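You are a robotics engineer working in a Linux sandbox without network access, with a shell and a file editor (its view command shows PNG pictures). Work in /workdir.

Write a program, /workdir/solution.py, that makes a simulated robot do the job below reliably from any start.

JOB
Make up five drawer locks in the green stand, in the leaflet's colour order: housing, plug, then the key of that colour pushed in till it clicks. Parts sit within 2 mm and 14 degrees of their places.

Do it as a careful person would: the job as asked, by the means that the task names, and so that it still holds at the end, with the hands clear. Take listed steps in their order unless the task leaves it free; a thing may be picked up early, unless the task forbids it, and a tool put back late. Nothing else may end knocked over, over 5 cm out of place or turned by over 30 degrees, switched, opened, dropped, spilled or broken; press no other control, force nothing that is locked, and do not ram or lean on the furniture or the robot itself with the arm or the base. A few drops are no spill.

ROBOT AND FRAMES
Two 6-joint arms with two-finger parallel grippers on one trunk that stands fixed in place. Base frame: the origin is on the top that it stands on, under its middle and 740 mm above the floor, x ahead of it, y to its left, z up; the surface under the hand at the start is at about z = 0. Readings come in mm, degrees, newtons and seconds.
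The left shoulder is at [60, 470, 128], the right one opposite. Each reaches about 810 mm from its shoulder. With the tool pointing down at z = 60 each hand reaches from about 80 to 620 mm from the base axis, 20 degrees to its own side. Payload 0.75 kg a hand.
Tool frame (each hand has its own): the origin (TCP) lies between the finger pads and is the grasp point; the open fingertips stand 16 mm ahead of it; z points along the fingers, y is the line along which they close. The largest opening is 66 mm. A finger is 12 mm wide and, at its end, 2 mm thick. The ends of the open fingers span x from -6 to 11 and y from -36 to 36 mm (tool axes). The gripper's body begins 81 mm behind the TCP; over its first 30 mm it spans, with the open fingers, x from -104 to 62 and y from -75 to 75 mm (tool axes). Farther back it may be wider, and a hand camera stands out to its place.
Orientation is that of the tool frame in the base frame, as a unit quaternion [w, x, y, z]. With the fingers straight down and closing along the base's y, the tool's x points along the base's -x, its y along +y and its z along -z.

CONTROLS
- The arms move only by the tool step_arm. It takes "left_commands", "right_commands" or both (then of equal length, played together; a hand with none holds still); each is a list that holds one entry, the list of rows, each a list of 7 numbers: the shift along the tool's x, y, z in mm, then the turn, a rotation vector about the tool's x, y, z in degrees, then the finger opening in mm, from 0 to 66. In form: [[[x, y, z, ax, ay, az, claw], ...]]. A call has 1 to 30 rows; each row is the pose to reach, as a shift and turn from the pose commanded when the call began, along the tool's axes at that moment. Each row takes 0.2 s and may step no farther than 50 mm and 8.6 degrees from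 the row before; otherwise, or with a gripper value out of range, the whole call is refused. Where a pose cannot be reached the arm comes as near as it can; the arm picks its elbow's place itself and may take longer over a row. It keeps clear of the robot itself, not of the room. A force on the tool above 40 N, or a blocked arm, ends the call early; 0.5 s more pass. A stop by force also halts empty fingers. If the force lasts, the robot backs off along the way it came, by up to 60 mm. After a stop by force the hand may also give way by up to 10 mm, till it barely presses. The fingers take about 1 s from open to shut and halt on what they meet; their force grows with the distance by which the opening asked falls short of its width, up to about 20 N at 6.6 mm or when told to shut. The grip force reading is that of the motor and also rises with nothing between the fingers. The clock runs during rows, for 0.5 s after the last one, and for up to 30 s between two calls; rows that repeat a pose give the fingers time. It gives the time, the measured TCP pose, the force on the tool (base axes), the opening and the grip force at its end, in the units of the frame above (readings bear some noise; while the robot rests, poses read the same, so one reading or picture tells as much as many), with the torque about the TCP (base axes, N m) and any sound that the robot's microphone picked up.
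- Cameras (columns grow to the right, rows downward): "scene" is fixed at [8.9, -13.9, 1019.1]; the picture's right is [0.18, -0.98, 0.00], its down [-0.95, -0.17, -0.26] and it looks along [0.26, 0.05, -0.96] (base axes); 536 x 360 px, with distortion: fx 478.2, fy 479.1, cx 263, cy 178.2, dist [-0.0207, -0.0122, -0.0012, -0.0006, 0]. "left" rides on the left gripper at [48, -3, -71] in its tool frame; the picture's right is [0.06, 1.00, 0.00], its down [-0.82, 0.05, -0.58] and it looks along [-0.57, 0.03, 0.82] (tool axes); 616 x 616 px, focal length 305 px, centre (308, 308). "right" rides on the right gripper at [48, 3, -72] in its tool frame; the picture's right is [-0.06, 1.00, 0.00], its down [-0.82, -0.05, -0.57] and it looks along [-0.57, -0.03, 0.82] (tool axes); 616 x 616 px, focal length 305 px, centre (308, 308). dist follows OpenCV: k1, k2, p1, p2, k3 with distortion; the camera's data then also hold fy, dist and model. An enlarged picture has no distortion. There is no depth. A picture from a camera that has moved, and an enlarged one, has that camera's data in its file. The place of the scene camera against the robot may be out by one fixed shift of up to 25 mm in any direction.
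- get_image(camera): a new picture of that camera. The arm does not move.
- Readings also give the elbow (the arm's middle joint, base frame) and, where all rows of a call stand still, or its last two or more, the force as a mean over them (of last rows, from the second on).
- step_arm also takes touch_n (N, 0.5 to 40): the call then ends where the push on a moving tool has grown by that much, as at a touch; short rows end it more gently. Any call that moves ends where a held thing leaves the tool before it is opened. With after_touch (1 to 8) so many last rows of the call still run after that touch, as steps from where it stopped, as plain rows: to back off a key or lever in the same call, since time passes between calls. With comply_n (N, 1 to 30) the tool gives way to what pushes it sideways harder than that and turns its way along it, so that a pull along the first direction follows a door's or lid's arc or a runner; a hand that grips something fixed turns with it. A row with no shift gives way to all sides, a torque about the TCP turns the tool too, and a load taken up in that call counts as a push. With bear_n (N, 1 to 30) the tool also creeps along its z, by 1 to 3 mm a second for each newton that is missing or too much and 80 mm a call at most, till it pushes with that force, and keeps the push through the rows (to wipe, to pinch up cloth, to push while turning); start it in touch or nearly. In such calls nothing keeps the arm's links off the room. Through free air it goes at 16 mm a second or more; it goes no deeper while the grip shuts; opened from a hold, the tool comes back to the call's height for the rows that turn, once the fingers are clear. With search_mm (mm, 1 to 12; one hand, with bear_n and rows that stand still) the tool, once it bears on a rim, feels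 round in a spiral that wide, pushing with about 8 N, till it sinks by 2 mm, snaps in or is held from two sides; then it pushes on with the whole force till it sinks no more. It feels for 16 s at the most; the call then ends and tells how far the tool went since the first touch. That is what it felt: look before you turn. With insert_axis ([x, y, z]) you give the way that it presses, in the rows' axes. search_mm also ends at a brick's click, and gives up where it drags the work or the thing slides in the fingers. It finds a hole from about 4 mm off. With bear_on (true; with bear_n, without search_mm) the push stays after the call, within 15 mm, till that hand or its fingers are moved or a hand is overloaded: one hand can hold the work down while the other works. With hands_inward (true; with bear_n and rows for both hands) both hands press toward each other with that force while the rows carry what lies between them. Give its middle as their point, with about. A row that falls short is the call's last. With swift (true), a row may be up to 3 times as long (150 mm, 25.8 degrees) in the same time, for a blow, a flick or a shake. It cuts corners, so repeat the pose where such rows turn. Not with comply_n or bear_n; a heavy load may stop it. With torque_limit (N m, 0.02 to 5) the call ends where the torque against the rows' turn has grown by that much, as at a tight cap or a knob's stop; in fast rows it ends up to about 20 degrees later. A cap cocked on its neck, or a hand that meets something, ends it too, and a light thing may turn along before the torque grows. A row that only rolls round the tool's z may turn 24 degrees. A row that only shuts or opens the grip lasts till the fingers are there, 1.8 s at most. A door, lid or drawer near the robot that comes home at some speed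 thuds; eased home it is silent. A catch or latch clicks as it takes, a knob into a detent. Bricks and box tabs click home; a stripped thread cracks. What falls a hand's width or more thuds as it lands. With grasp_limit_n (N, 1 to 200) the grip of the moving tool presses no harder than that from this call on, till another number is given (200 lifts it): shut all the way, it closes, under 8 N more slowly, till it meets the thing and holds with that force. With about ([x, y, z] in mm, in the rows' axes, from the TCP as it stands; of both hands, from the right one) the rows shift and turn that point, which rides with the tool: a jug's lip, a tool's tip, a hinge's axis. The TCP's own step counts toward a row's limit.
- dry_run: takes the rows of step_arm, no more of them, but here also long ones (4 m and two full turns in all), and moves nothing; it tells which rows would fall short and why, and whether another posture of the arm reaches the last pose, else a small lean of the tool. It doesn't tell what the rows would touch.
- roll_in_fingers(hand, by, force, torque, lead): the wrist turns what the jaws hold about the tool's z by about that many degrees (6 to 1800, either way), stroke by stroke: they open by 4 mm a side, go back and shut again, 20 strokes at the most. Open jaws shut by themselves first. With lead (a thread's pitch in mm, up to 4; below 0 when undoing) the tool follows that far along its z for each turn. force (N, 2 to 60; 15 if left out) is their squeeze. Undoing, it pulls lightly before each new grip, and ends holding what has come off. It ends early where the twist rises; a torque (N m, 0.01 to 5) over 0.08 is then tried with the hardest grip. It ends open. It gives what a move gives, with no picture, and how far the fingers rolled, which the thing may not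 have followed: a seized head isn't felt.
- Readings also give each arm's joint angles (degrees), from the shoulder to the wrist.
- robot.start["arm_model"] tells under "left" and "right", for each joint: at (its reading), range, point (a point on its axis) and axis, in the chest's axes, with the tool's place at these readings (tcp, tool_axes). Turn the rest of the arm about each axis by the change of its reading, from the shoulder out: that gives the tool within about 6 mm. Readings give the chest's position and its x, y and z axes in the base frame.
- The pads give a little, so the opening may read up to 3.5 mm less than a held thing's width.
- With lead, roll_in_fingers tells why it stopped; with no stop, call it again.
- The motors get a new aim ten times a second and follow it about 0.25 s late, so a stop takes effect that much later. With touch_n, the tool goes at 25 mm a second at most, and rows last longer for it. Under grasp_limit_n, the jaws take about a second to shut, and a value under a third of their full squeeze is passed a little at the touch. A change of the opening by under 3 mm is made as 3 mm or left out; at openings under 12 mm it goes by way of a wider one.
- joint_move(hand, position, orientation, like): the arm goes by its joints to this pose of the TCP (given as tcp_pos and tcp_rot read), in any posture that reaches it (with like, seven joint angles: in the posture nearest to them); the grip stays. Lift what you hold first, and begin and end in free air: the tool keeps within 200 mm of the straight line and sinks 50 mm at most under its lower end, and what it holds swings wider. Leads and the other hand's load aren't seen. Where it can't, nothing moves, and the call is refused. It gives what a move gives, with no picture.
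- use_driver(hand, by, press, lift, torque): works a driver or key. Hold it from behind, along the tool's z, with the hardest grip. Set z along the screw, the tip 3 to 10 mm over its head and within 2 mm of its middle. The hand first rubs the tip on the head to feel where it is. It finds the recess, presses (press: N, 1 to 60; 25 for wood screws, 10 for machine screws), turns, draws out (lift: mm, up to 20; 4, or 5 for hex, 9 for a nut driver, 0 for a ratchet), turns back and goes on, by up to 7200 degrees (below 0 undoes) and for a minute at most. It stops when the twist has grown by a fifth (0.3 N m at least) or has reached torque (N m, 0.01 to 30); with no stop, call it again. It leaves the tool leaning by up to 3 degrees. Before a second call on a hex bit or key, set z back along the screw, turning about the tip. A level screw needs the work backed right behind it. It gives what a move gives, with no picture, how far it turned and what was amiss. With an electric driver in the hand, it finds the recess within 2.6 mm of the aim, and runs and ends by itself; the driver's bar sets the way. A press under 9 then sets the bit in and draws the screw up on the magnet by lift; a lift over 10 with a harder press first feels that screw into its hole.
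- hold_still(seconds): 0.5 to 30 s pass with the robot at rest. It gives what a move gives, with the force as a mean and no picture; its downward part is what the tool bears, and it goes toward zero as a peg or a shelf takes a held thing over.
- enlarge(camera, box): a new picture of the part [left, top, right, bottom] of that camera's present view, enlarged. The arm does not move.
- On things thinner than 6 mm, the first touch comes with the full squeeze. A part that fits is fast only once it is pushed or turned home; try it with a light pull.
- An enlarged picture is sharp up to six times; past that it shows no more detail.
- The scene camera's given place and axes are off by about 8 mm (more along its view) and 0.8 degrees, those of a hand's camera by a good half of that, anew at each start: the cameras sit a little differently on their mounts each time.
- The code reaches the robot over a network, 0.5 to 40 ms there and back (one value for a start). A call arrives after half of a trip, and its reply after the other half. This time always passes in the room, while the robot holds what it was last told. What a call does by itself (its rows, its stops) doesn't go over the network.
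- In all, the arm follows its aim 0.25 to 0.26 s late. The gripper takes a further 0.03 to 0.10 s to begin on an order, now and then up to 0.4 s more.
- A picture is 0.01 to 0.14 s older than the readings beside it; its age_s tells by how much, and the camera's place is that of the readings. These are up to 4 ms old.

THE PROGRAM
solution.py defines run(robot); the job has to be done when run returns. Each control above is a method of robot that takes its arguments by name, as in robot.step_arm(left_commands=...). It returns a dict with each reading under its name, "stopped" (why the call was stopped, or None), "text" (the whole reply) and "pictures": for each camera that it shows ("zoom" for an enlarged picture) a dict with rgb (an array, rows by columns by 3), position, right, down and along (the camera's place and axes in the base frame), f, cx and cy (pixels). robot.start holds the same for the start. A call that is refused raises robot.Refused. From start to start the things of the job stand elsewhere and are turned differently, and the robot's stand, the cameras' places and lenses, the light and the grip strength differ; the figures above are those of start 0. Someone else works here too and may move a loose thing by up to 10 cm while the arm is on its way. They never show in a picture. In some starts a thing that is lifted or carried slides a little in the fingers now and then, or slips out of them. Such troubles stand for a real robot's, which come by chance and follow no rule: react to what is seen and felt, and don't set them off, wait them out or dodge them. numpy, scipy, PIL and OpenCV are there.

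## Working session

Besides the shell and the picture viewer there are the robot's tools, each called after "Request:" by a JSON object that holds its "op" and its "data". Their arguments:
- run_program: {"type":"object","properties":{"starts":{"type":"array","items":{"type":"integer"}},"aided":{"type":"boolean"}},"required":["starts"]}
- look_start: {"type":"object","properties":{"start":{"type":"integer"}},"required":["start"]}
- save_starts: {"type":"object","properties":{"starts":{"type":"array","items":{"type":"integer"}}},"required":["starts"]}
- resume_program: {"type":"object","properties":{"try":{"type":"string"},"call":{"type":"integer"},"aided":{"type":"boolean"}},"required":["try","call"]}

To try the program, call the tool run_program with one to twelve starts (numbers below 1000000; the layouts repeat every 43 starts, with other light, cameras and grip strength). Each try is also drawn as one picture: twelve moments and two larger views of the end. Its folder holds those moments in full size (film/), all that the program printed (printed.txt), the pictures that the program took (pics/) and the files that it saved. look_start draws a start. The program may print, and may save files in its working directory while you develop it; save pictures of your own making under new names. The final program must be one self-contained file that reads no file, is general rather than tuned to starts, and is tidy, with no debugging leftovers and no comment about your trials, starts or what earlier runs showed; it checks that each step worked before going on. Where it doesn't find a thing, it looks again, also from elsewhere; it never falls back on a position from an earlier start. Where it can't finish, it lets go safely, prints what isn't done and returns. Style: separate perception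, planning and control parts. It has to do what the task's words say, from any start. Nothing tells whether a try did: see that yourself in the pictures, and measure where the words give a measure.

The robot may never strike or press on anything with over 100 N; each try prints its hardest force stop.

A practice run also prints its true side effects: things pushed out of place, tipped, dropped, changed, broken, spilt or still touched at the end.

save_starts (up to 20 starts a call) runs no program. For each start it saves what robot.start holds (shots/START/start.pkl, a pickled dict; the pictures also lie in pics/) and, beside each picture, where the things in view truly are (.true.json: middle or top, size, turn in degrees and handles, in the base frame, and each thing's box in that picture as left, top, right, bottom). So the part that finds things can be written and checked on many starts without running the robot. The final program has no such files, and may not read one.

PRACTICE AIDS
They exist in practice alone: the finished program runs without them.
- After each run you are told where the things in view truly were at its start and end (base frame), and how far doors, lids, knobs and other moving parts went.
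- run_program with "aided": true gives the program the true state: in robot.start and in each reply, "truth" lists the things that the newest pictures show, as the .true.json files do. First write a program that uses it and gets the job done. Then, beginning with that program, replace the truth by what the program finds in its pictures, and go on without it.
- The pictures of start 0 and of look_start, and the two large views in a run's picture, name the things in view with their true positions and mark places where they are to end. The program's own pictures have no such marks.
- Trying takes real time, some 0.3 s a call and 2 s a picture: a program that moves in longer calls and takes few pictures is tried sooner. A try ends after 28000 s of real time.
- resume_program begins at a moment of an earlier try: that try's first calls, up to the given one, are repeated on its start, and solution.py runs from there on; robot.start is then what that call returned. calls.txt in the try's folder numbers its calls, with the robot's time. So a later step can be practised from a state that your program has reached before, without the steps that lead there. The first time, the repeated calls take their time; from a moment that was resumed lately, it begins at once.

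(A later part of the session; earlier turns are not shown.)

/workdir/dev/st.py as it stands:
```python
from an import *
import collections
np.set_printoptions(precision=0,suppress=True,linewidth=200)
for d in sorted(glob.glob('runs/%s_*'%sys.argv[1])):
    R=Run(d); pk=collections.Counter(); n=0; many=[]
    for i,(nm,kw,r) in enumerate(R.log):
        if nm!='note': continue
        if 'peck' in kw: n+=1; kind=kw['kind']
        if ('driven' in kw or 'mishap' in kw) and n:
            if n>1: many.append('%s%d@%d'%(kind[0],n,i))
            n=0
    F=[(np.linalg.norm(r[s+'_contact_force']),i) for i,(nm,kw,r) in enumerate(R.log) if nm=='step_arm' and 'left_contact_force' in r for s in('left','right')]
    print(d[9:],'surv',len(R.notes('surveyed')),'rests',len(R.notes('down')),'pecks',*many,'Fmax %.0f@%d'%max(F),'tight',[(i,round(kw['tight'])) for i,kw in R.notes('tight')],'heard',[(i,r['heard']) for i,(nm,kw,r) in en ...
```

Request:
{"op": "run_program", "data": {"starts": [43,56,38,39,40,41,42,44,47,49,51,67], "aided": true}}

```text
start 43: the program ran to its end; ended at 955 s after 796 calls; force stops 0; side effects: none; picture: runs/033_start43/film.png
truly, at the start (base frame, mm): drawer lock housing middle [330.0, 357.0, 12.0], turned 151.0 degrees; green-capped plug middle [205.0, 242.0, 17.0], turned -175.0 degrees; drawer lock housing middle [198.0, 320.0, 12.0], turned -170.0 degrees; blue-capped plug middle [414.0, -18.0, 17.0], turned -106.0 degrees; drawer lock housing middle [376.0, -60.0, 12.0], turned -88.0 degrees; white-capped plug middle [436.0, -111.0, 17.0], turned 31.0 degrees; drawer lock housing middle [249.0, -1.0, 12.0], turned -19.0 degrees; red-capped plug middle [213.0, 4.0, 17.0], turned -97.0 degrees; drawer lock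 housing middle [449.0, 51.0, 12.0], turned 14.0 degrees; yellow-capped plug middle [239.0, 264.0, 17.0], turned -106.0 degrees; green key middle [326.0, -330.0, 31.0], turned -83.0 degrees; blue key middle [339.0, -437.0, 31.0], turned -83.0 degrees; red key middle [321.0, -295.0, 31.0], turned -83.0 degrees; yellow key middle [335.0, -402.0, 31.0], turned -83.0 degrees; plug holder middle [385.0, 210.0, 12.0], turned -90.0 degrees; shell board middle [285.0, 210.0, 6.0], turned -90.0 degrees
truly, at the end (base frame, mm): drawer lock housing middle [315.0, 20.0, 35.0], turned 90.0 degrees; drawer lock housing middle [315.0, -30.0, 35.0], turned -90.0 degrees; blue-capped plug middle [315.0, -30.0, 34.0], turned -91.0 degrees; drawer lock housing middle [315.0, -180.0, 35.0], turned -90.0 degrees; white-capped plug middle [315.0, -80.0, 34.0], turned -92.0 degrees; drawer lock housing middle [315.0, -130.0, 35.0], turned -90.0 degrees; red-capped plug middle [315.0, -130.0, 34.0], turned -93.0 degrees; drawer lock housing middle [315.0, -80.0, 35.0], turned 90.0 degrees; yellow-capped plug middle [315.0, -180.0, 34.0], turned 93.0 degrees; green key middle [314.0, 20.0, 50.0], turned -88.0 degrees; blue key middle [315.0, -30.0, 50.0], turned 88.0 degrees; white key middle [315.0, -81.0, 50.0], turned -92.0 degrees; red key middle [315.0, -130.0, 50.0], turned -94.0 degrees; yellow key middle [315.0, -180.0, 50.0], turned -90.0 degrees; key holder middle [328.0, -365.0, 16.0], turned -82.0 degrees; shell board middle [285.0, 210.0, 6.0], turned -90.0 degrees
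All five locks are made up.

start 56: the program ran to its end; ended at 1266 s after 1007 calls; force stops 0; side effects: none; picture: runs/033_start56/film.png
truly, at the start (base frame, mm): drawer lock housing middle [334.0, 55.0, 12.0], turned 8.0 degrees; green-capped plug middle [296.0, 418.0, 17.0], turned -99.0 degrees; drawer lock housing middle [169.0, -37.0, 12.0], turned 33.0 degrees; blue-capped plug middle [185.0, 380.0, 17.0], turned 80.0 degrees; drawer lock housing middle [220.0, 183.0, 24.0], turned 138.0 degrees; white-capped plug middle [232.0, -61.0, 17.0], turned 104.0 degrees; drawer lock housing middle [262.0, 363.0, 12.0], turned 159.0 degrees; red-capped plug middle [159.0, 233.0, 17.0], turned 65.0 degrees; drawer lock housing middle [160.0, 164.0, 12.0], turned -136.0 degrees; yellow-capped plug middle [405.0, 172.0, 17.0], turned -99.0 degrees; green key middle [272.0, -338.0, 31.0], turned -52.0 degrees; blue key middle [338.0, -422.0, 31.0], turned -52.0 degrees; red key middle [249.0, -309.0, 31.0], turned -52.0 degrees; plug holder middle [335.0, 260.0, 12.0], turned -90.0 degrees; shell board middle [234.0, 250.0, 6.0], turned -84.0 degrees; leaflet middle [556.0, 20.0, 133.0], turned -88.0 degrees
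truly, at the end (base frame, mm): drawer lock housing middle [265.0, -80.0, 35.0], turned -91.0 degrees; drawer lock housing middle [265.0, -130.0, 35.0], turned -90.0 degrees; blue-capped plug middle [265.0, 20.0, 34.0], turned 92.0 degrees; drawer lock housing middle [265.0, 20.0, 35.0], turned -90.0 degrees; white-capped plug middle [265.0, -30.0, 34.0], turned -88.0 degrees; drawer lock housing middle [265.0, 70.0, 35.0], turned -90.0 degrees; red-capped plug middle [266.0, -80.0, 34.0], turned 93.0 degrees; drawer lock housing middle [265.0, -30.0, 35.0], turned -90.0 degrees; yellow-capped plug middle [265.0, -130.0, 34.0], turned -90.0 degrees; green key middle [265.0, 70.0, 50.0], turned -89.0 degrees; blue key middle [265.0, 20.0, 50.0], turned -88.0 degrees; white key middle [265.0, -30.0, 50.0], turned 92.0 degrees; red key middle [266.0, -80.0, 51.0], turned -87.0 degrees; yellow key middle [266.0, -130.0, 50.0], turned 90.0 degrees; key holder middle [293.0, -368.0, 16.0], turned -52.0 degrees; plug holder middle [335.0, 260.0, 12.0], turned -90.0 degrees
the right arm was stopped: stopped in row 1 (right hand): the held thing left the tool; the commanded pose is now the measured one
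the right arm was stopped: stopped in row 11 (right hand): the held thing left the tool; the commanded pose is now the measured one
the key doesn't go into the blue lock
the right arm was stopped: stopped in row 5 (right hand): the held thing left the tool; the commanded pose is now the measured one
All five locks are made up.

start 38: the program ran to its end; ended at 984 s after 832 calls; force stops 0; side effects: none; picture: runs/033_start38/film.png
truly, at the start (base frame, mm): drawer lock housing middle [255.0, 434.0, 24.0], turned 93.0 degrees; green-capped plug middle [409.0, 283.0, 17.0], turned 51.0 degrees; drawer lock housing middle [374.0, 145.0, 12.0], turned -9.0 degrees; blue-capped plug middle [298.0, 314.0, 17.0], turned 133.0 degrees; drawer lock housing middle [392.0, 230.0, 12.0], turned -78.0 degrees; white-capped plug middle [212.0, 330.0, 17.0], turned 166.0 degrees; drawer lock housing middle [322.0, 525.0, 12.0], turned 127.0 degrees; red-capped plug middle [307.0, 16.0, 17.0], turned -37.0 degrees; drawer lock housing middle [152.0, 289.0, 12.0], turned 116.0 degrees; yellow-capped plug middle [199.0, 124.0, 17.0], turned -105.0 degrees; green key middle [190.0, -143.0, 31.0], turned -117.0 degrees; blue key middle [141.0, -240.0, 31.0], turned -117.0 degrees; white key middle [174.0, -175.0, 31.0], turned -117.0 degrees; red key middle [206.0, -111.0, 31.0], turned -117.0 degrees; yellow key middle [157.0, -207.0, 31.0], turned -117.0 degrees; sealed carton middle [620.0, -396.0, 98.0], turned -91.0 degrees
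truly, at the end (base frame, mm): drawer lock housing middle [265.0, 120.0, 35.0], turned 90.0 degrees; drawer lock housing middle [265.0, -30.0, 35.0], turned 90.0 degrees; blue-capped plug middle [265.0, 120.0, 34.0], turned 87.0 degrees; drawer lock housing middle [265.0, 20.0, 35.0], turned -90.0 degrees; white-capped plug middle [265.0, 70.0, 34.0], turned -90.0 degrees; red-capped plug middle [265.0, 20.0, 34.0], turned -91.0 degrees; drawer lock housing middle [265.0, 70.0, 35.0], turned 90.0 degrees; yellow-capped plug middle [265.0, -30.0, 34.0], turned -91.0 degrees; green key middle [264.0, 170.0, 50.0], turned -91.0 degrees; blue key middle [265.0, 120.0, 50.0], turned -93.0 degrees; white key middle [265.0, 70.0, 50.0], turned -90.0 degrees; red key middle [265.0, 21.0, 50.0], turned -91.0 degrees; yellow key middle [265.0, -30.0, 50.0], turned -91.0 degrees; shell board middle [239.0, 379.0, 6.0], turned -86.0 degrees; plug holder middle [335.0, 360.0, 12.0], turned -90.0 degrees; sealed carton middle [620.0, -396.0, 98.0], turned -91.0 degrees
the left arm was stopped: stopped in row 3 (left hand): the held thing left the tool; the commanded pose is now the measured one
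All five locks are made up.

start 39: the program ran to its end; ended at 884 s after 725 calls; force stops 0; side effects: none; picture: runs/033_start39/film.png
truly, at the start (base frame, mm): drawer lock housing middle [101.0, -36.0, 12.0], turned 144.0 degrees; green-capped plug middle [316.0, 347.0, 17.0], turned -143.0 degrees; drawer lock housing middle [344.0, 113.0, 12.0], turned -175.0 degrees; blue-capped plug middle [138.0, 10.0, 17.0], turned 67.0 degrees; drawer lock housing middle [226.0, 273.0, 12.0], turned -167.0 degrees; white-capped plug middle [231.0, 85.0, 17.0], turned 178.0 degrees; drawer lock housing middle [350.0, 222.0, 12.0], turned -50.0 degrees; red-capped plug middle [265.0, 21.0, 17.0], turned -78.0 degrees; drawer lock housing middle [346.0, 291.0, 12.0], turned -38.0 degrees; yellow-capped plug middle [358.0, 338.0, 17.0], turned -29.0 degrees; green key middle [175.0, -346.0, 31.0], turned -59.0 degrees; blue key middle [232.0, -438.0, 31.0], turned -59.0 degrees; white key middle [194.0, -376.0, 31.0], turned -59.0 degrees; red key middle [157.0, -315.0, 31.0], turned -59.0 degrees; yellow key middle [213.0, -407.0, 31.0], turned -59.0 degrees; plug holder middle [285.0, 210.0, 12.0], turned -90.0 degrees
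truly, at the end (base frame, mm): drawer lock housing middle [215.0, -180.0, 35.0], turned -90.0 degrees; drawer lock housing middle [215.0, -130.0, 35.0], turned 90.0 degrees; blue-capped plug middle [215.0, -29.0, 34.0], turned 88.0 degrees; drawer lock housing middle [215.0, -30.0, 35.0], turned -90.0 degrees; white-capped plug middle [215.0, -80.0, 34.0], turned 90.0 degrees; drawer lock housing middle [215.0, -80.0, 35.0], turned -90.0 degrees; red-capped plug middle [215.0, -130.0, 34.0], turned -90.0 degrees; yellow-capped plug middle [215.0, -180.0, 34.0], turned -92.0 degrees; green key middle [215.0, 20.0, 50.0], turned 90.0 degrees; blue key middle [215.0, -30.0, 50.0], turned -91.0 degrees; white key middle [215.0, -80.0, 50.0], turned 90.0 degrees; red key middle [215.0, -130.0, 50.0], turned -90.0 degrees; yellow key middle [215.0, -181.0, 50.0], turned 88.0 degrees; key holder middle [194.0, -375.0, 16.0], turned -59.0 degrees; sealed carton middle [570.0, -546.0, 98.0], turned -91.0 degrees; plug holder middle [285.0, 210.0, 12.0], turned -90.0 degrees
a housing is no longer where it was seen
All five locks are made up.

start 40: the program ran to its end; ended at 849 s after 709 calls; force stops 0; side effects: none; picture: runs/033_start40/film.png
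truly, at the start (base frame, mm): drawer lock housing middle [448.0, 147.0, 12.0], turned 0.0 degrees; green-capped plug middle [447.0, 233.0, 17.0], turned -134.0 degrees; drawer lock housing middle [347.0, 345.0, 12.0], turned -175.0 degrees; blue-capped plug middle [386.0, 380.0, 17.0], turned -15.0 degrees; drawer lock housing middle [217.0, 200.0, 12.0], turned -133.0 degrees; white-capped plug middle [462.0, 104.0, 17.0], turned 27.0 degrees; drawer lock housing middle [237.0, -77.0, 12.0], turned 157.0 degrees; red-capped plug middle [326.0, 183.0, 17.0], turned 175.0 degrees; drawer lock housing middle [383.0, 84.0, 12.0], turned -100.0 degrees; yellow-capped plug middle [243.0, 1.0, 17.0], turned 78.0 degrees; green key middle [247.0, -237.0, 31.0], turned -90.0 degrees; blue key middle [248.0, -345.0, 31.0], turned -90.0 degrees; white key middle [248.0, -273.0, 31.0], turned -90.0 degrees; red key middle [247.0, -201.0, 31.0], turned -90.0 degrees; yellow key middle [248.0, -309.0, 31.0], turned -90.0 degrees; plug holder middle [385.0, 210.0, 12.0], turned -90.0 degrees
truly, at the end (base frame, mm): drawer lock housing middle [315.0, -80.0, 35.0], turned -90.0 degrees; green-capped plug middle [315.0, 19.0, 34.0], turned -91.0 degrees; drawer lock housing middle [315.0, 20.0, 35.0], turned -90.0 degrees; blue-capped plug middle [315.0, -30.0, 34.0], turned 90.0 degrees; drawer lock housing middle [315.0, -30.0, 35.0], turned -90.0 degrees; white-capped plug middle [315.0, -80.0, 34.0], turned 87.0 degrees; drawer lock housing middle [315.0, -180.0, 35.0], turned 90.0 degrees; red-capped plug middle [315.0, -130.0, 34.0], turned 94.0 degrees; drawer lock housing middle [315.0, -130.0, 35.0], turned -90.0 degrees; yellow-capped plug middle [315.0, -180.0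, 34.0], turned 90.0 degrees; green key middle [315.0, 19.0, 51.0], turned -91.0 degrees; blue key middle [315.0, -30.0, 50.0], turned -90.0 degrees; white key middle [315.0, -80.0, 50.0], turned -94.0 degrees; red key middle [316.0, -130.0, 50.0], turned -85.0 degrees; yellow key middle [316.0, -180.0, 50.0], turned -89.0 degrees; key holder middle [247.0, -274.0, 16.0], turned -89.0 degrees
All five locks are made up.

start 41: the program ran to its end; ended at 831 s after 677 calls; force stops 0; side effects: none; picture: runs/033_start41/film.png
truly, at the start (base frame, mm): drawer lock housing middle [137.0, 275.0, 12.0], turned -8.0 degrees; green-capped plug middle [270.0, 430.0, 17.0], turned 57.0 degrees; drawer lock housing middle [324.0, 52.0, 12.0], turned -96.0 degrees; blue-capped plug middle [216.0, 371.0, 17.0], turned -154.0 degrees; drawer lock housing middle [186.0, -23.0, 12.0], turned 45.0 degrees; white-capped plug middle [292.0, 358.0, 17.0], turned 115.0 degrees; drawer lock housing middle [155.0, 168.0, 12.0], turned -164.0 degrees; red-capped plug middle [278.0, 163.0, 17.0], turned 100.0 degrees; drawer lock housing middle [164.0, 106.0, 12.0], turned 119.0 degrees; yellow-capped plug middle [297.0, 1.0, 17.0], turned -121.0 degrees; green key middle [178.0, -256.0, 31.0], turned -64.0 degrees; white key middle [194.0, -288.0, 31.0], turned -64.0 degrees; red key middle [163.0, -223.0, 31.0], turned -64.0 degrees; yellow key middle [210.0, -320.0, 31.0], turned -64.0 degrees; plug holder middle [335.0, 260.0, 12.0], turned -90.0 degrees; leaflet middle [548.0, 4.0, 133.0], turned -96.0 degrees
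truly, at the end (base frame, mm): drawer lock housing middle [265.0, 70.0, 35.0], turned 90.0 degrees; drawer lock housing middle [265.0, -80.0, 35.0], turned -88.0 degrees; blue-capped plug middle [265.0, 20.0, 34.0], turned -92.0 degrees; drawer lock housing middle [265.0, -130.0, 35.0], turned -90.0 degrees; white-capped plug middle [265.0, -30.0, 34.0], turned 91.0 degrees; drawer lock housing middle [265.0, 20.0, 35.0], turned -90.0 degrees; red-capped plug middle [265.0, -80.0, 34.0], turned 92.0 degrees; drawer lock housing middle [265.0, -30.0, 35.0], turned -90.0 degrees; yellow-capped plug middle [265.0, -131.0, 34.0], turned -89.0 degrees; green key middle [265.0, 69.0, 50.0], turned -88.0 degrees; blue key middle [266.0, 20.0, 50.0], turned -93.0 degrees; white key middle [265.0, -30.0, 50.0], turned -90.0 degrees; red key middle [265.0, -80.0, 50.0], turned -88.0 degrees; yellow key middle [265.0, -131.0, 50.0], turned -89.0 degrees; key holder middle [191.0, -289.0, 16.0], turned -66.0 degrees; shell board middle [233.0, 267.0, 6.0], turned -89.0 degrees
All five locks are made up.

start 42: the program ran to its end; ended at 845 s after 688 calls; force stops 0; side effects: none; picture: runs/033_start42/film.png
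truly, at the start (base frame, mm): drawer lock housing middle [172.0, 272.0, 12.0], turned 136.0 degrees; green-capped plug middle [306.0, 45.0, 17.0], turned 95.0 degrees; drawer lock housing middle [282.0, 188.0, 24.0], turned 139.0 degrees; blue-capped plug middle [413.0, 154.0, 17.0], turned 99.0 degrees; drawer lock housing middle [229.0, -7.0, 12.0], turned -143.0 degrees; drawer lock housing middle [171.0, 56.0, 12.0], turned -106.0 degrees; red-capped plug middle [329.0, 89.0, 17.0], turned 8.0 degrees; drawer lock housing middle [411.0, 68.0, 12.0], turned -180.0 degrees; yellow-capped plug middle [399.0, 33.0, 17.0], turned -94.0 degrees; green key middle [234.0, -317.0, 31.0], turned -97.0 degrees; blue key middle [221.0, -424.0, 31.0], turned -97.0 degrees; white key middle [229.0, -353.0, 31.0], turned -97.0 degrees; red key middle [238.0, -281.0, 31.0], turned -97.0 degrees; yellow key middle [225.0, -388.0, 31.0], turned -97.0 degrees; plug holder middle [335.0, 260.0, 12.0], turned -90.0 degrees; shell board middle [257.0, 239.0, 6.0], turned -86.0 degrees
truly, at the end (base frame, mm): drawer lock housing middle [265.0, 70.0, 35.0], turned -90.0 degrees; green-capped plug middle [265.0, 70.0, 34.0], turned 89.0 degrees; drawer lock housing middle [265.0, 20.0, 35.0], turned -91.0 degrees; blue-capped plug middle [266.0, 20.0, 34.0], turned 91.0 degrees; drawer lock housing middle [265.0, -130.0, 35.0], turned -90.0 degrees; white-capped plug middle [265.0, -30.0, 34.0], turned -91.0 degrees; drawer lock housing middle [265.0, -80.0, 35.0], turned 90.0 degrees; red-capped plug middle [265.0, -80.0, 34.0], turned -91.0 degrees; drawer lock housing middle [265.0, -30.0, 35.0], turned -90.0 degrees; yellow-capped plug middle [265.0, -130.0, 34.0], turned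 -88.0 degrees; green key middle [265.0, 70.0, 50.0], turned -90.0 degrees; blue key middle [266.0, 20.0, 50.0], turned 91.0 degrees; white key middle [265.0, -30.0, 50.0], turned -91.0 degrees; red key middle [265.0, -80.0, 50.0], turned -91.0 degrees; yellow key middle [266.0, -130.0, 50.0], turned -88.0 degrees; key holder middle [225.0, -354.0, 16.0], turned -97.0 degrees
All five locks are made up.

start 44: the program ran to its end; ended at 849 s after 723 calls; force stops 0; side effects: none; picture: runs/033_start44/film.png
truly, at the start (base frame, mm): drawer lock housing middle [166.0, 370.0, 12.0], turned -110.0 degrees; green-capped plug middle [257.0, 207.0, 17.0], turned 139.0 degrees; drawer lock housing middle [433.0, 393.0, 12.0], turned 178.0 degrees; blue-capped plug middle [406.0, 447.0, 17.0], turned 125.0 degrees; drawer lock housing middle [181.0, 200.0, 12.0], turned 69.0 degrees; white-capped plug middle [405.0, 36.0, 17.0], turned 73.0 degrees; drawer lock housing middle [214.0, 333.0, 12.0], turned -54.0 degrees; red-capped plug middle [219.0, 186.0, 17.0], turned 65.0 degrees; drawer lock housing middle [396.0, 352.0, 12.0], turned 45.0 degrees; yellow-capped plug middle [212.0, 145.0, 17.0], turned -169.0 degrees; green key middle [191.0, -245.0, 31.0], turned -125.0 degrees; blue key middle [129.0, -334.0, 31.0], turned -125.0 degrees; white key middle [170.0, -275.0, 31.0], turned -125.0 degrees; red key middle [211.0, -215.0, 31.0], turned -125.0 degrees; yellow key middle [150.0, -304.0, 31.0], turned -125.0 degrees; sealed carton middle [620.0, -446.0, 98.0], turned -91.0 degrees
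truly, at the end (base frame, mm): drawer lock housing middle [265.0, 70.0, 35.0], turned 90.0 degrees; green-capped plug middle [265.0, 120.0, 34.0], turned -91.0 degrees; drawer lock housing middle [265.0, 120.0, 35.0], turned -90.0 degrees; drawer lock housing middle [265.0, -80.0, 35.0], turned 90.0 degrees; white-capped plug middle [265.0, 20.0, 34.0], turned 89.0 degrees; drawer lock housing middle [265.0, -30.0, 35.0], turned -90.0 degrees; red-capped plug middle [265.0, -30.0, 34.0], turned 90.0 degrees; drawer lock housing middle [265.0, 20.0, 35.0], turned 90.0 degrees; yellow-capped plug middle [265.0, -80.0, 34.0], turned -89.0 degrees; green key middle [266.0, 120.0, 50.0], turned -91.0 degrees; blue key middle [265.0, 71.0, 50.0], turned 94.0 degrees; white key middle [265.0, 20.0, 50.0], turned -91.0 degrees; red key middle [264.0, -30.0, 51.0], turned -90.0 degrees; yellow key middle [264.0, -80.0, 50.0], turned -89.0 degrees; shell board middle [252.0, 312.0, 6.0], turned -100.0 degrees; plug holder middle [335.0, 310.0, 12.0], turned -90.0 degrees
All five locks are made up.

start 47: the program ran to its end; ended at 990 s after 802 calls; force stops 0; side effects: none; picture: runs/033_start47/film.png
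truly, at the start (base frame, mm): drawer lock housing middle [347.0, 112.0, 12.0], turned -178.0 degrees; green-capped plug middle [121.0, 358.0, 17.0], turned 9.0 degrees; drawer lock housing middle [203.0, 206.0, 24.0], turned 128.0 degrees; blue-capped plug middle [112.0, 57.0, 17.0], turned 166.0 degrees; drawer lock housing middle [335.0, 337.0, 12.0], turned 12.0 degrees; white-capped plug middle [189.0, 410.0, 7.0], turned 78.0 degrees; drawer lock housing middle [149.0, 54.0, 12.0], turned -43.0 degrees; red-capped plug middle [116.0, -10.0, 17.0], turned -165.0 degrees; drawer lock housing middle [172.0, 132.0, 12.0], turned -179.0 degrees; yellow-capped plug middle [365.0, 3.0, 17.0], turned 8.0 degrees; green key middle [149.0, -215.0, 31.0], turned -72.0 degrees; blue key middle [183.0, -318.0, 31.0], turned -72.0 degrees; white key middle [160.0, -249.0, 31.0], turned -72.0 degrees; red key middle [137.0, -181.0, 31.0], turned -72.0 degrees; yellow key middle [171.0, -283.0, 31.0], turned -72.0 degrees; leaflet middle [507.0, -104.0, 133.0], turned -96.0 degrees
truly, at the end (base frame, mm): drawer lock housing middle [215.0, -80.0, 35.0], turned 90.0 degrees; drawer lock housing middle [215.0, 20.0, 35.0], turned -90.0 degrees; drawer lock housing middle [215.0, 70.0, 35.0], turned -90.0 degrees; white-capped plug middle [215.0, -30.0, 34.0], turned -92.0 degrees; drawer lock housing middle [215.0, -130.0, 35.0], turned -90.0 degrees; red-capped plug middle [216.0, -80.0, 34.0], turned 88.0 degrees; drawer lock housing middle [215.0, -30.0, 35.0], turned -90.0 degrees; yellow-capped plug middle [215.0, -130.0, 34.0], turned -88.0 degrees; green key middle [215.0, 70.0, 50.0], turned -92.0 degrees; blue key middle [215.0, 20.0, 50.0], turned -91.0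 degrees; white key middle [215.0, -30.0, 50.0], turned -92.0 degrees; red key middle [216.0, -80.0, 50.0], turned -92.0 degrees; yellow key middle [215.0, -130.0, 50.0], turned -88.0 degrees; shell board middle [206.0, 275.0, 6.0], turned -102.0 degrees; plug holder middle [285.0, 260.0, 12.0], turned -90.0 degrees; sealed carton middle [570.0, -496.0, 98.0], turned -91.0 degrees
the right arm was stopped: stopped in row 4 (right hand): the held thing left the tool; the commanded pose is now the measured one
the key sits badly in the fingers
All five locks are made up.

start 49: the program ran to its end; ended at 958 s after 784 calls; force stops 0; side effects: none; picture: runs/033_start49/film.png
truly, at the start (base frame, mm): drawer lock housing middle [141.0, 222.0, 12.0], turned 135.0 degrees; green-capped plug middle [250.0, 423.0, 17.0], turned -89.0 degrees; drawer lock housing middle [282.0, 472.0, 12.0], turned -39.0 degrees; blue-capped plug middle [206.0, 163.0, 23.0], turned -42.0 degrees; drawer lock housing middle [248.0, 343.0, 10.0], turned -91.0 degrees; white-capped plug middle [132.0, 352.0, 7.0], turned -126.0 degrees; drawer lock housing middle [303.0, 0.0, 12.0], turned 73.0 degrees; red-capped plug middle [206.0, 443.0, 17.0], turned -173.0 degrees; drawer lock housing middle [312.0, -61.0, 12.0], turned 60.0 degrees; yellow-capped plug middle [278.0, 183.0, 17.0], turned -19.0 degrees; green key middle [262.0, -236.0, 31.0], turned -92.0 degrees; blue key middle [259.0, -344.0, 31.0], turned -92.0 degrees; white key middle [261.0, -272.0, 31.0], turned -92.0 degrees; red key middle [263.0, -200.0, 31.0], turned -92.0 degrees; yellow key middle [260.0, -308.0, 31.0], turned -92.0 degrees; leaflet middle [477.0, -81.0, 133.0], turned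 -86.0 degrees
truly, at the end (base frame, mm): drawer lock housing middle [215.0, 20.0, 35.0], turned -90.0 degrees; drawer lock housing middle [215.0, 120.0, 35.0], turned -90.0 degrees; blue-capped plug middle [215.0, 70.0, 34.0], turned 89.0 degrees; drawer lock housing middle [215.0, 70.0, 35.0], turned -90.0 degrees; white-capped plug middle [215.0, 20.0, 34.0], turned 89.0 degrees; drawer lock housing middle [215.0, -30.0, 35.0], turned 91.0 degrees; red-capped plug middle [215.0, -30.0, 34.0], turned 90.0 degrees; drawer lock housing middle [215.0, -80.0, 35.0], turned 90.0 degrees; yellow-capped plug middle [216.0, -80.0, 34.0], turned 90.0 degrees; green key middle [216.0, 120.0, 50.0], turned -90.0 degrees; blue key middle [216.0, 70.0, 50.0], turned -91.0 degrees; white key middle [216.0, 20.0, 50.0], turned -91.0 degrees; red key middle [215.0, -30.0, 51.0], turned -90.0 degrees; yellow key middle [216.0, -80.0, 50.0], turned -89.0 degrees; plug holder middle [285.0, 310.0, 12.0], turned -90.0 degrees; shell board middle [198.0, 324.0, 6.0], turned -93.0 degrees
All five locks are made up.

start 51: the program ran to its end; ended at 894 s after 707 calls; force stops 0; side effects: none; picture: runs/033_start51/film.png
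truly, at the start (base frame, mm): drawer lock housing middle [210.0, 123.0, 12.0], turned 141.0 degrees; green-capped plug middle [361.0, 51.0, 17.0], turned -171.0 degrees; blue-capped plug middle [265.0, -37.0, 7.0], turned -74.0 degrees; drawer lock housing middle [392.0, -4.0, 12.0], turned 36.0 degrees; white-capped plug middle [259.0, 23.0, 17.0], turned -95.0 degrees; drawer lock housing middle [276.0, -92.0, 12.0], turned -163.0 degrees; red-capped plug middle [225.0, -5.0, 17.0], turned 14.0 degrees; drawer lock housing middle [446.0, 38.0, 12.0], turned 28.0 degrees; yellow-capped plug middle [246.0, 372.0, 17.0], turned -131.0 degrees; green key middle [286.0, -338.0, 31.0], turned -75.0 degrees; blue key middle [313.0, -442.0, 31.0], turned -75.0 degrees; white key middle [295.0, -372.0, 31.0], turned -75.0 degrees; red key middle [277.0, -303.0, 31.0], turned -75.0 degrees; yellow key middle [304.0, -407.0, 31.0], turned -75.0 degrees; shell board middle [238.0, 196.0, 6.0], turned -80.0 degrees; plug holder middle [385.0, 210.0, 12.0], turned -90.0 degrees
truly, at the end (base frame, mm): drawer lock housing middle [315.0, -30.0, 35.0], turned -90.0 degrees; green-capped plug middle [315.0, 20.0, 34.0], turned -87.0 degrees; drawer lock housing middle [315.0, 20.0, 35.0], turned 90.0 degrees; blue-capped plug middle [315.0, -30.0, 34.0], turned -92.0 degrees; drawer lock housing middle [315.0, -130.0, 35.0], turned 90.0 degrees; white-capped plug middle [315.0, -80.0, 34.0], turned -89.0 degrees; drawer lock housing middle [315.0, -180.0, 35.0], turned 90.0 degrees; red-capped plug middle [315.0, -130.0, 34.0], turned -88.0 degrees; drawer lock housing middle [315.0, -80.0, 35.0], turned 90.0 degrees; yellow-capped plug middle [315.0, -180.0, 34.0],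 turned -92.0 degrees; green key middle [315.0, 20.0, 50.0], turned 91.0 degrees; blue key middle [315.0, -29.0, 50.0], turned 88.0 degrees; white key middle [316.0, -80.0, 50.0], turned -89.0 degrees; red key middle [314.0, -130.0, 50.0], turned -87.0 degrees; yellow key middle [316.0, -180.0, 51.0], turned -93.0 degrees; key holder middle [296.0, -371.0, 16.0], turned -76.0 degrees
All five locks are made up.

start 67: the program ran to its end; ended at 894 s after 722 calls; force stops 0; side effects: none; picture: runs/033_start67/film.png
truly, at the start (base frame, mm): drawer lock housing middle [308.0, 327.0, 10.0], turned -13.0 degrees; green-capped plug middle [269.0, -133.0, 17.0], turned -20.0 degrees; drawer lock housing middle [233.0, 134.0, 12.0], turned 85.0 degrees; blue-capped plug middle [427.0, 103.0, 17.0], turned -105.0 degrees; drawer lock housing middle [195.0, 32.0, 12.0], turned -105.0 degrees; white-capped plug middle [319.0, 100.0, 17.0], turned 12.0 degrees; drawer lock housing middle [262.0, -7.0, 12.0], turned 118.0 degrees; red-capped plug middle [442.0, -35.0, 17.0], turned 161.0 degrees; drawer lock housing middle [420.0, -128.0, 12.0], turned 153.0 degrees; yellow-capped plug middle [401.0, 315.0, 17.0], turned -109.0 degrees; green key middle [386.0, -246.0, 31.0], turned -94.0 degrees; blue key middle [379.0, -354.0, 31.0], turned -94.0 degrees; white key middle [384.0, -282.0, 31.0], turned -94.0 degrees; red key middle [388.0, -210.0, 31.0], turned -94.0 degrees; yellow key middle [381.0, -318.0, 31.0], turned -94.0 degrees; plug holder middle [371.0, 263.0, 12.0], turned -87.0 degrees
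truly, at the end (base frame, mm): drawer lock housing middle [315.0, 20.0, 35.0], turned 89.0 degrees; green-capped plug middle [315.0, 20.0, 34.0], turned 88.0 degrees; drawer lock housing middle [315.0, -30.0, 35.0], turned 90.0 degrees; blue-capped plug middle [316.0, -30.0, 34.0], turned -91.0 degrees; drawer lock housing middle [315.0, -80.0, 35.0], turned 89.0 degrees; white-capped plug middle [316.0, -80.0, 34.0], turned 91.0 degrees; drawer lock housing middle [315.0, -130.0, 35.0], turned 90.0 degrees; red-capped plug middle [315.0, -131.0, 34.0], turned 88.0 degrees; drawer lock housing middle [315.0, -180.0, 35.0], turned 89.0 degrees; yellow-capped plug middle [316.0, -180.0, 34.0], turned 90.0 degrees; green key middle [314.0, 20.0, 50.0], turned -92.0 degrees; blue key middle [315.0, -30.0, 50.0], turned -90.0 degrees; white key middle [316.0, -80.0, 50.0], turned -88.0 degrees; red key middle [314.0, -131.0, 50.0], turned -92.0 degrees; yellow key middle [316.0, -180.0, 50.0], turned -89.0 degrees; key holder middle [382.0, -283.0, 16.0], turned -94.0 degrees
All five locks are made up.
```

```bash
cd /workdir; export OMP_NUM_THREADS=1 OPENBLAS_NUM_THREADS=1; python3 dev/st.py 033; python3 dev/tl.py 033_start56 1150 2400 | cut -c1-520
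```

```text
start38 surv 3 rests 3 pecks h2@1093 k3@1928 Fmax 17@1755 tight [(1676, -6)] heard [] mis [(577, 'the left arm was stoppe held thing left')] minH 0.48 minIN 0.67 min2 0.55
start39 surv 2 rests 0 pecks h3@813 k3@1593 Fmax 19@1240 tight [(743, -5)] heard [] mis [(346, 'a housing is no longer')] minH 0.53 minIN 0.57 min2 0.57
start40 surv 1 rests 1 pecks k2@1274 k2@1547 Fmax 20@744 tight [] heard [] mis [] minH 0.52 minIN 0.61 min2 0.61
start41 surv 1 rests 1 pecks k2@1458 k2@1566 Fmax 15@466 tight [] heard [] mis [] minH 0.47 minIN 0.49 min2 0.46
start42 surv 1 rests 0 pecks h2@319 k2@1484 Fmax 18@998 tight [] heard [] mis [] minH 0.56 minIN 0.66 min2 0.59
start43 surv 3 rests 1 pecks h2@671 h2@772 h2@973 Fmax 17@749 tight [] heard [] mis [] minH 0.42 minIN 0.70 min2 0.56
start44 surv 1 rests 0 pecks h6@425 h2@684 Fmax 18@744 tight [] heard [] mis [] minH 0.56 minIN 0.70 min2 0.60
start47 surv 3 rests 1 pecks h3@368 h3@487 Fmax 15@340 tight [] heard [] mis [(1270, 'the right arm was stopthe held thing le'), (1416, 'the key sits badly in ')] minH 0.54 minIN 0.66 min2 0.53
start49 surv 2 rests 3 pecks Fmax 17@1418 tight [(637, -5), (651, -3)] heard [] mis [] minH 0.45 minIN 0.64 min2 0.61
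start51 surv 1 rests 1 pecks h3@330 Fmax 21@1152 tight [] heard [] mis [] minH 0.42 minIN 0.62 min2 0.57
start56 surv 5 rests 0 pecks h2@355 k10@1879 k4@2202 Fmax 22@1873 tight [] heard [] mis [(1145, 'the right arm was stopthe held thing le'), (1375, 'the right arm was stop the held thing l'), (1879, "the key doesn't go int"), (2254, 'the right arm was stopthe held thing le')] minH 0.53 minIN 0.66 min2 0.52
start67 surv 1 rests 2 pecks k2@1293 Fmax 18@918 tight [] heard [] mis [] minH 0.48 minIN 0.57 min2 0.53

1227 SURVEY 5 parts 3 boards 
1228 c495 t617 PICK key r c8 (271.9 -340.9 59.0) lean10 S71 saw[kw78/35 kg77/1 kr77/38] 
1258 c497 t645 PICK key r c-3 (271.3 -339.6 59.0) lean9 2nd63(-0.8 1.3 -2.2) g(0.5 0.1 0.8) H72 SEAT c4 H61 S58 H64 S56 peck10.4(-1.2 -0.7) <snap> drv-1.5 S57 IN71/67(-0.5 0.4 -0.8 1.0) 
1325 c530 t682 PICK key r c6 (339.0 -424.8 59.0) lean3 S77 saw[ky75/36 kb79/1] 
1341 c532 t689 PICK key r c-8 (338.7 -425.4 59.0) lean1 2nd60(0.3 -0.3 -1.4) g(-0.4 -0.1 -1.7) H61(-0.3 -1.3 1.0 -3.9 0.2 1.0) SEAT c6 STOP stopped in row 11 (right hand): the held thing left the tool 
1375 !!the right arm was stopped: stopped in row 11 (right hand): the held thing left the tool; the commanded pose is now the measured one 
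1478 SURVEY 4 parts 3 boards 
1479 c571 t720 PICK key l cinf (389.8 -385.8 7.7) lean87 S86 saw[kb86/3] 
1487 c573 t752 PICK key l cinf (392.3 -384.1 8.6) lean91 DRAG r c-65 lean0(8.8 44.1) S72 saw[kb69/1] 
1497 c575 t755 PICK key l cinf (392.3 -384.9 7.7) lean87 DRAG r c-84 lean0(8.8 44.1) press(1.2 -0.0 4.8)15N dr(5.6 7.1 2.5)12N dr(4.5 27.2 0.5)-0N dr(8.9 32.3 -1.2)1N dr(10.4 45.2 -2.1)0N 
1527 c591 t774 PICK key l cinf (402.7 -339.6 7.7) lean87 saw[kb76/46] 
1538 c593 t776 PICK key r c134 (402.5 -385.7 1.5) lean55 S88 saw[kb65/5 p-33/52] 
1552 c595 t784 PICK key r c60 (402.5 -381.7 4.4) lean42 S84 saw[kb77/4] 
1563 c598 t793 PICK key r c32 (403.5 -384.6 2.5) lean44 2nd56(-0.3 -0.4 -3.2) g(-0.5 -0.3 1.5) H54 SEAT c27 H58(1.6 0.1 -3.5 0.5 -2.0 0.2) S69 H65 S67 peck-0.9(0.8 1.0) H64 S65 peck7.2(-0.1 -0.6) H62(-2.4 -0.1 3.1 1.9 14.2 2.3) S69 peck-0.4(0.6 1.1) H58(-2.4 -0.1 5.3 0.1 10.7 0.0) S65 peck4.4(-0.2 1.2) H60 S60 peck5.3(0.4 0.5) H59(-1.1 -0.3 2.9 -1.7 12.5 0.1) S65 peck-8.2(0.9 0.4) H64(0.3 -0.2 -0.1 0.8 3.2 0.5) S52 peck-10.6(2.0 2.9) H64 S51 peck-9.7(0.3 1.4) H65 S50 peck-9.7(-2.7 1.9) H63 S54 peck-13.1(1.5 -0.1) 
1879 !!the key doesn't go into the blue lock 
1958 SURVEY 4 parts 3 boards 
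1959 c775 t969 PICK key r c136 (346.0 -209.8 1.4) lean57 saw[kb68/6] 
1970 c777 t992 PICK key r c76 (344.9 -213.8 6.3) lean49 2nd52(2.1 5.9 -4.2) g(0.0 -0.1 -0.8) H72 SEAT c42 H79 S47 H79 S45 peck6.3(1.0 1.2) <snap> drv-1.4 S47 IN64/67(-1.2 -0.3 -3.7 1.6) 
2052 c818 t1037 PICK key r c4 (295.1 -369.3 59.0) lean1 S81 saw[kw79/1 ky73/36] 
2073 c820 t1041 PICK key r c-7 (295.5 -369.6 59.0) lean2 2nd65(0.5 0.2 -0.8) g(-0.0 0.7 0.2) H67(0.6 -0.9 -1.3 -3.2 -0.4 -0.2) SEAT c4 H61 S49 H60 S50 peck0.1(-0.2 1.6) H62 S50 peck0.5(0.2 0.9) H60 S50 peck0.3(-0.5 1.3) H62 S50 peck6.7(0.4 -0.8) <snap> drv-0.1 S45 IN66/66(0.2 0.4 0.2 -0.8) 
2211 c887 t1111 PICK key r c7 (250.5 -313.3 59.0) lean3 S79 saw[kr74/1 k-30/38] 
2230 c889 t1118 PICK key r c-2 (251.1 -313.5 59.0) lean3 2nd64(0.6 0.3 -0.4) g(-0.1 -0.5 0.8) STOP stopped in row 5 (right hand): the held thing left the tool; 
2254 !!the right arm was stopped: stopped in row 5 (right hand): the held thing left the tool; the commanded pose is now the measured one 
2334 SURVEY 2 parts 3 boards 
2335 c923 t1142 PICK key r c5 (251.0 -313.3 59.0) lean2 S75 saw[kr77/2] 
2350 c925 t1171 PICK key r c-6 (250.1 -311.8 59.0) lean2 2nd59(-0.5 0.8 -2.7) g(0.2 -0.7 -0.6) H81 SEAT c4 H72 S47 H72 S47 
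```

```bash
cd /workdir && ls dev/src && wc -l dev/src/* && diff -r dev/src dev/src_032 && echo same && cat dev/build.py
```

```text
00_head.py
10_shapes.py
20_vision.py
25_models.py
27_kinds.py
30_calib.py
35_find.py
40_kin.py
45_plan.py
50_arm.py
60_scout.py
70_job.py
   138 dev/src/00_head.py
    63 dev/src/10_shapes.py
   285 dev/src/20_vision.py
   193 dev/src/25_models.py
   152 dev/src/27_kinds.py
   109 dev/src/30_calib.py
   383 dev/src/35_find.py
   101 dev/src/40_kin.py
   222 dev/src/45_plan.py
   211 dev/src/50_arm.py
   233 dev/src/60_scout.py
   341 dev/src/70_job.py
  2431 total
same
import sys,glob,re
final='--final' in sys.argv
extra=[a for a in sys.argv[1:] if a.endswith('.py')]
src=''.join(open(f).read() for f in sorted(glob.glob('dev/src/*.py')))
for f in extra: src+='\n'+open(f).read()
if final: src=''.join(l for l in src.splitlines(True) if not l.rstrip().endswith('#DBG'))
else: src+=open('dev/logwrap.py').read()
src=re.sub(r'\n{4,}','\n\n\n',src)
open('solution.py','w').write(src.rstrip()+'\n')
compile(src,'solution.py','exec')
```

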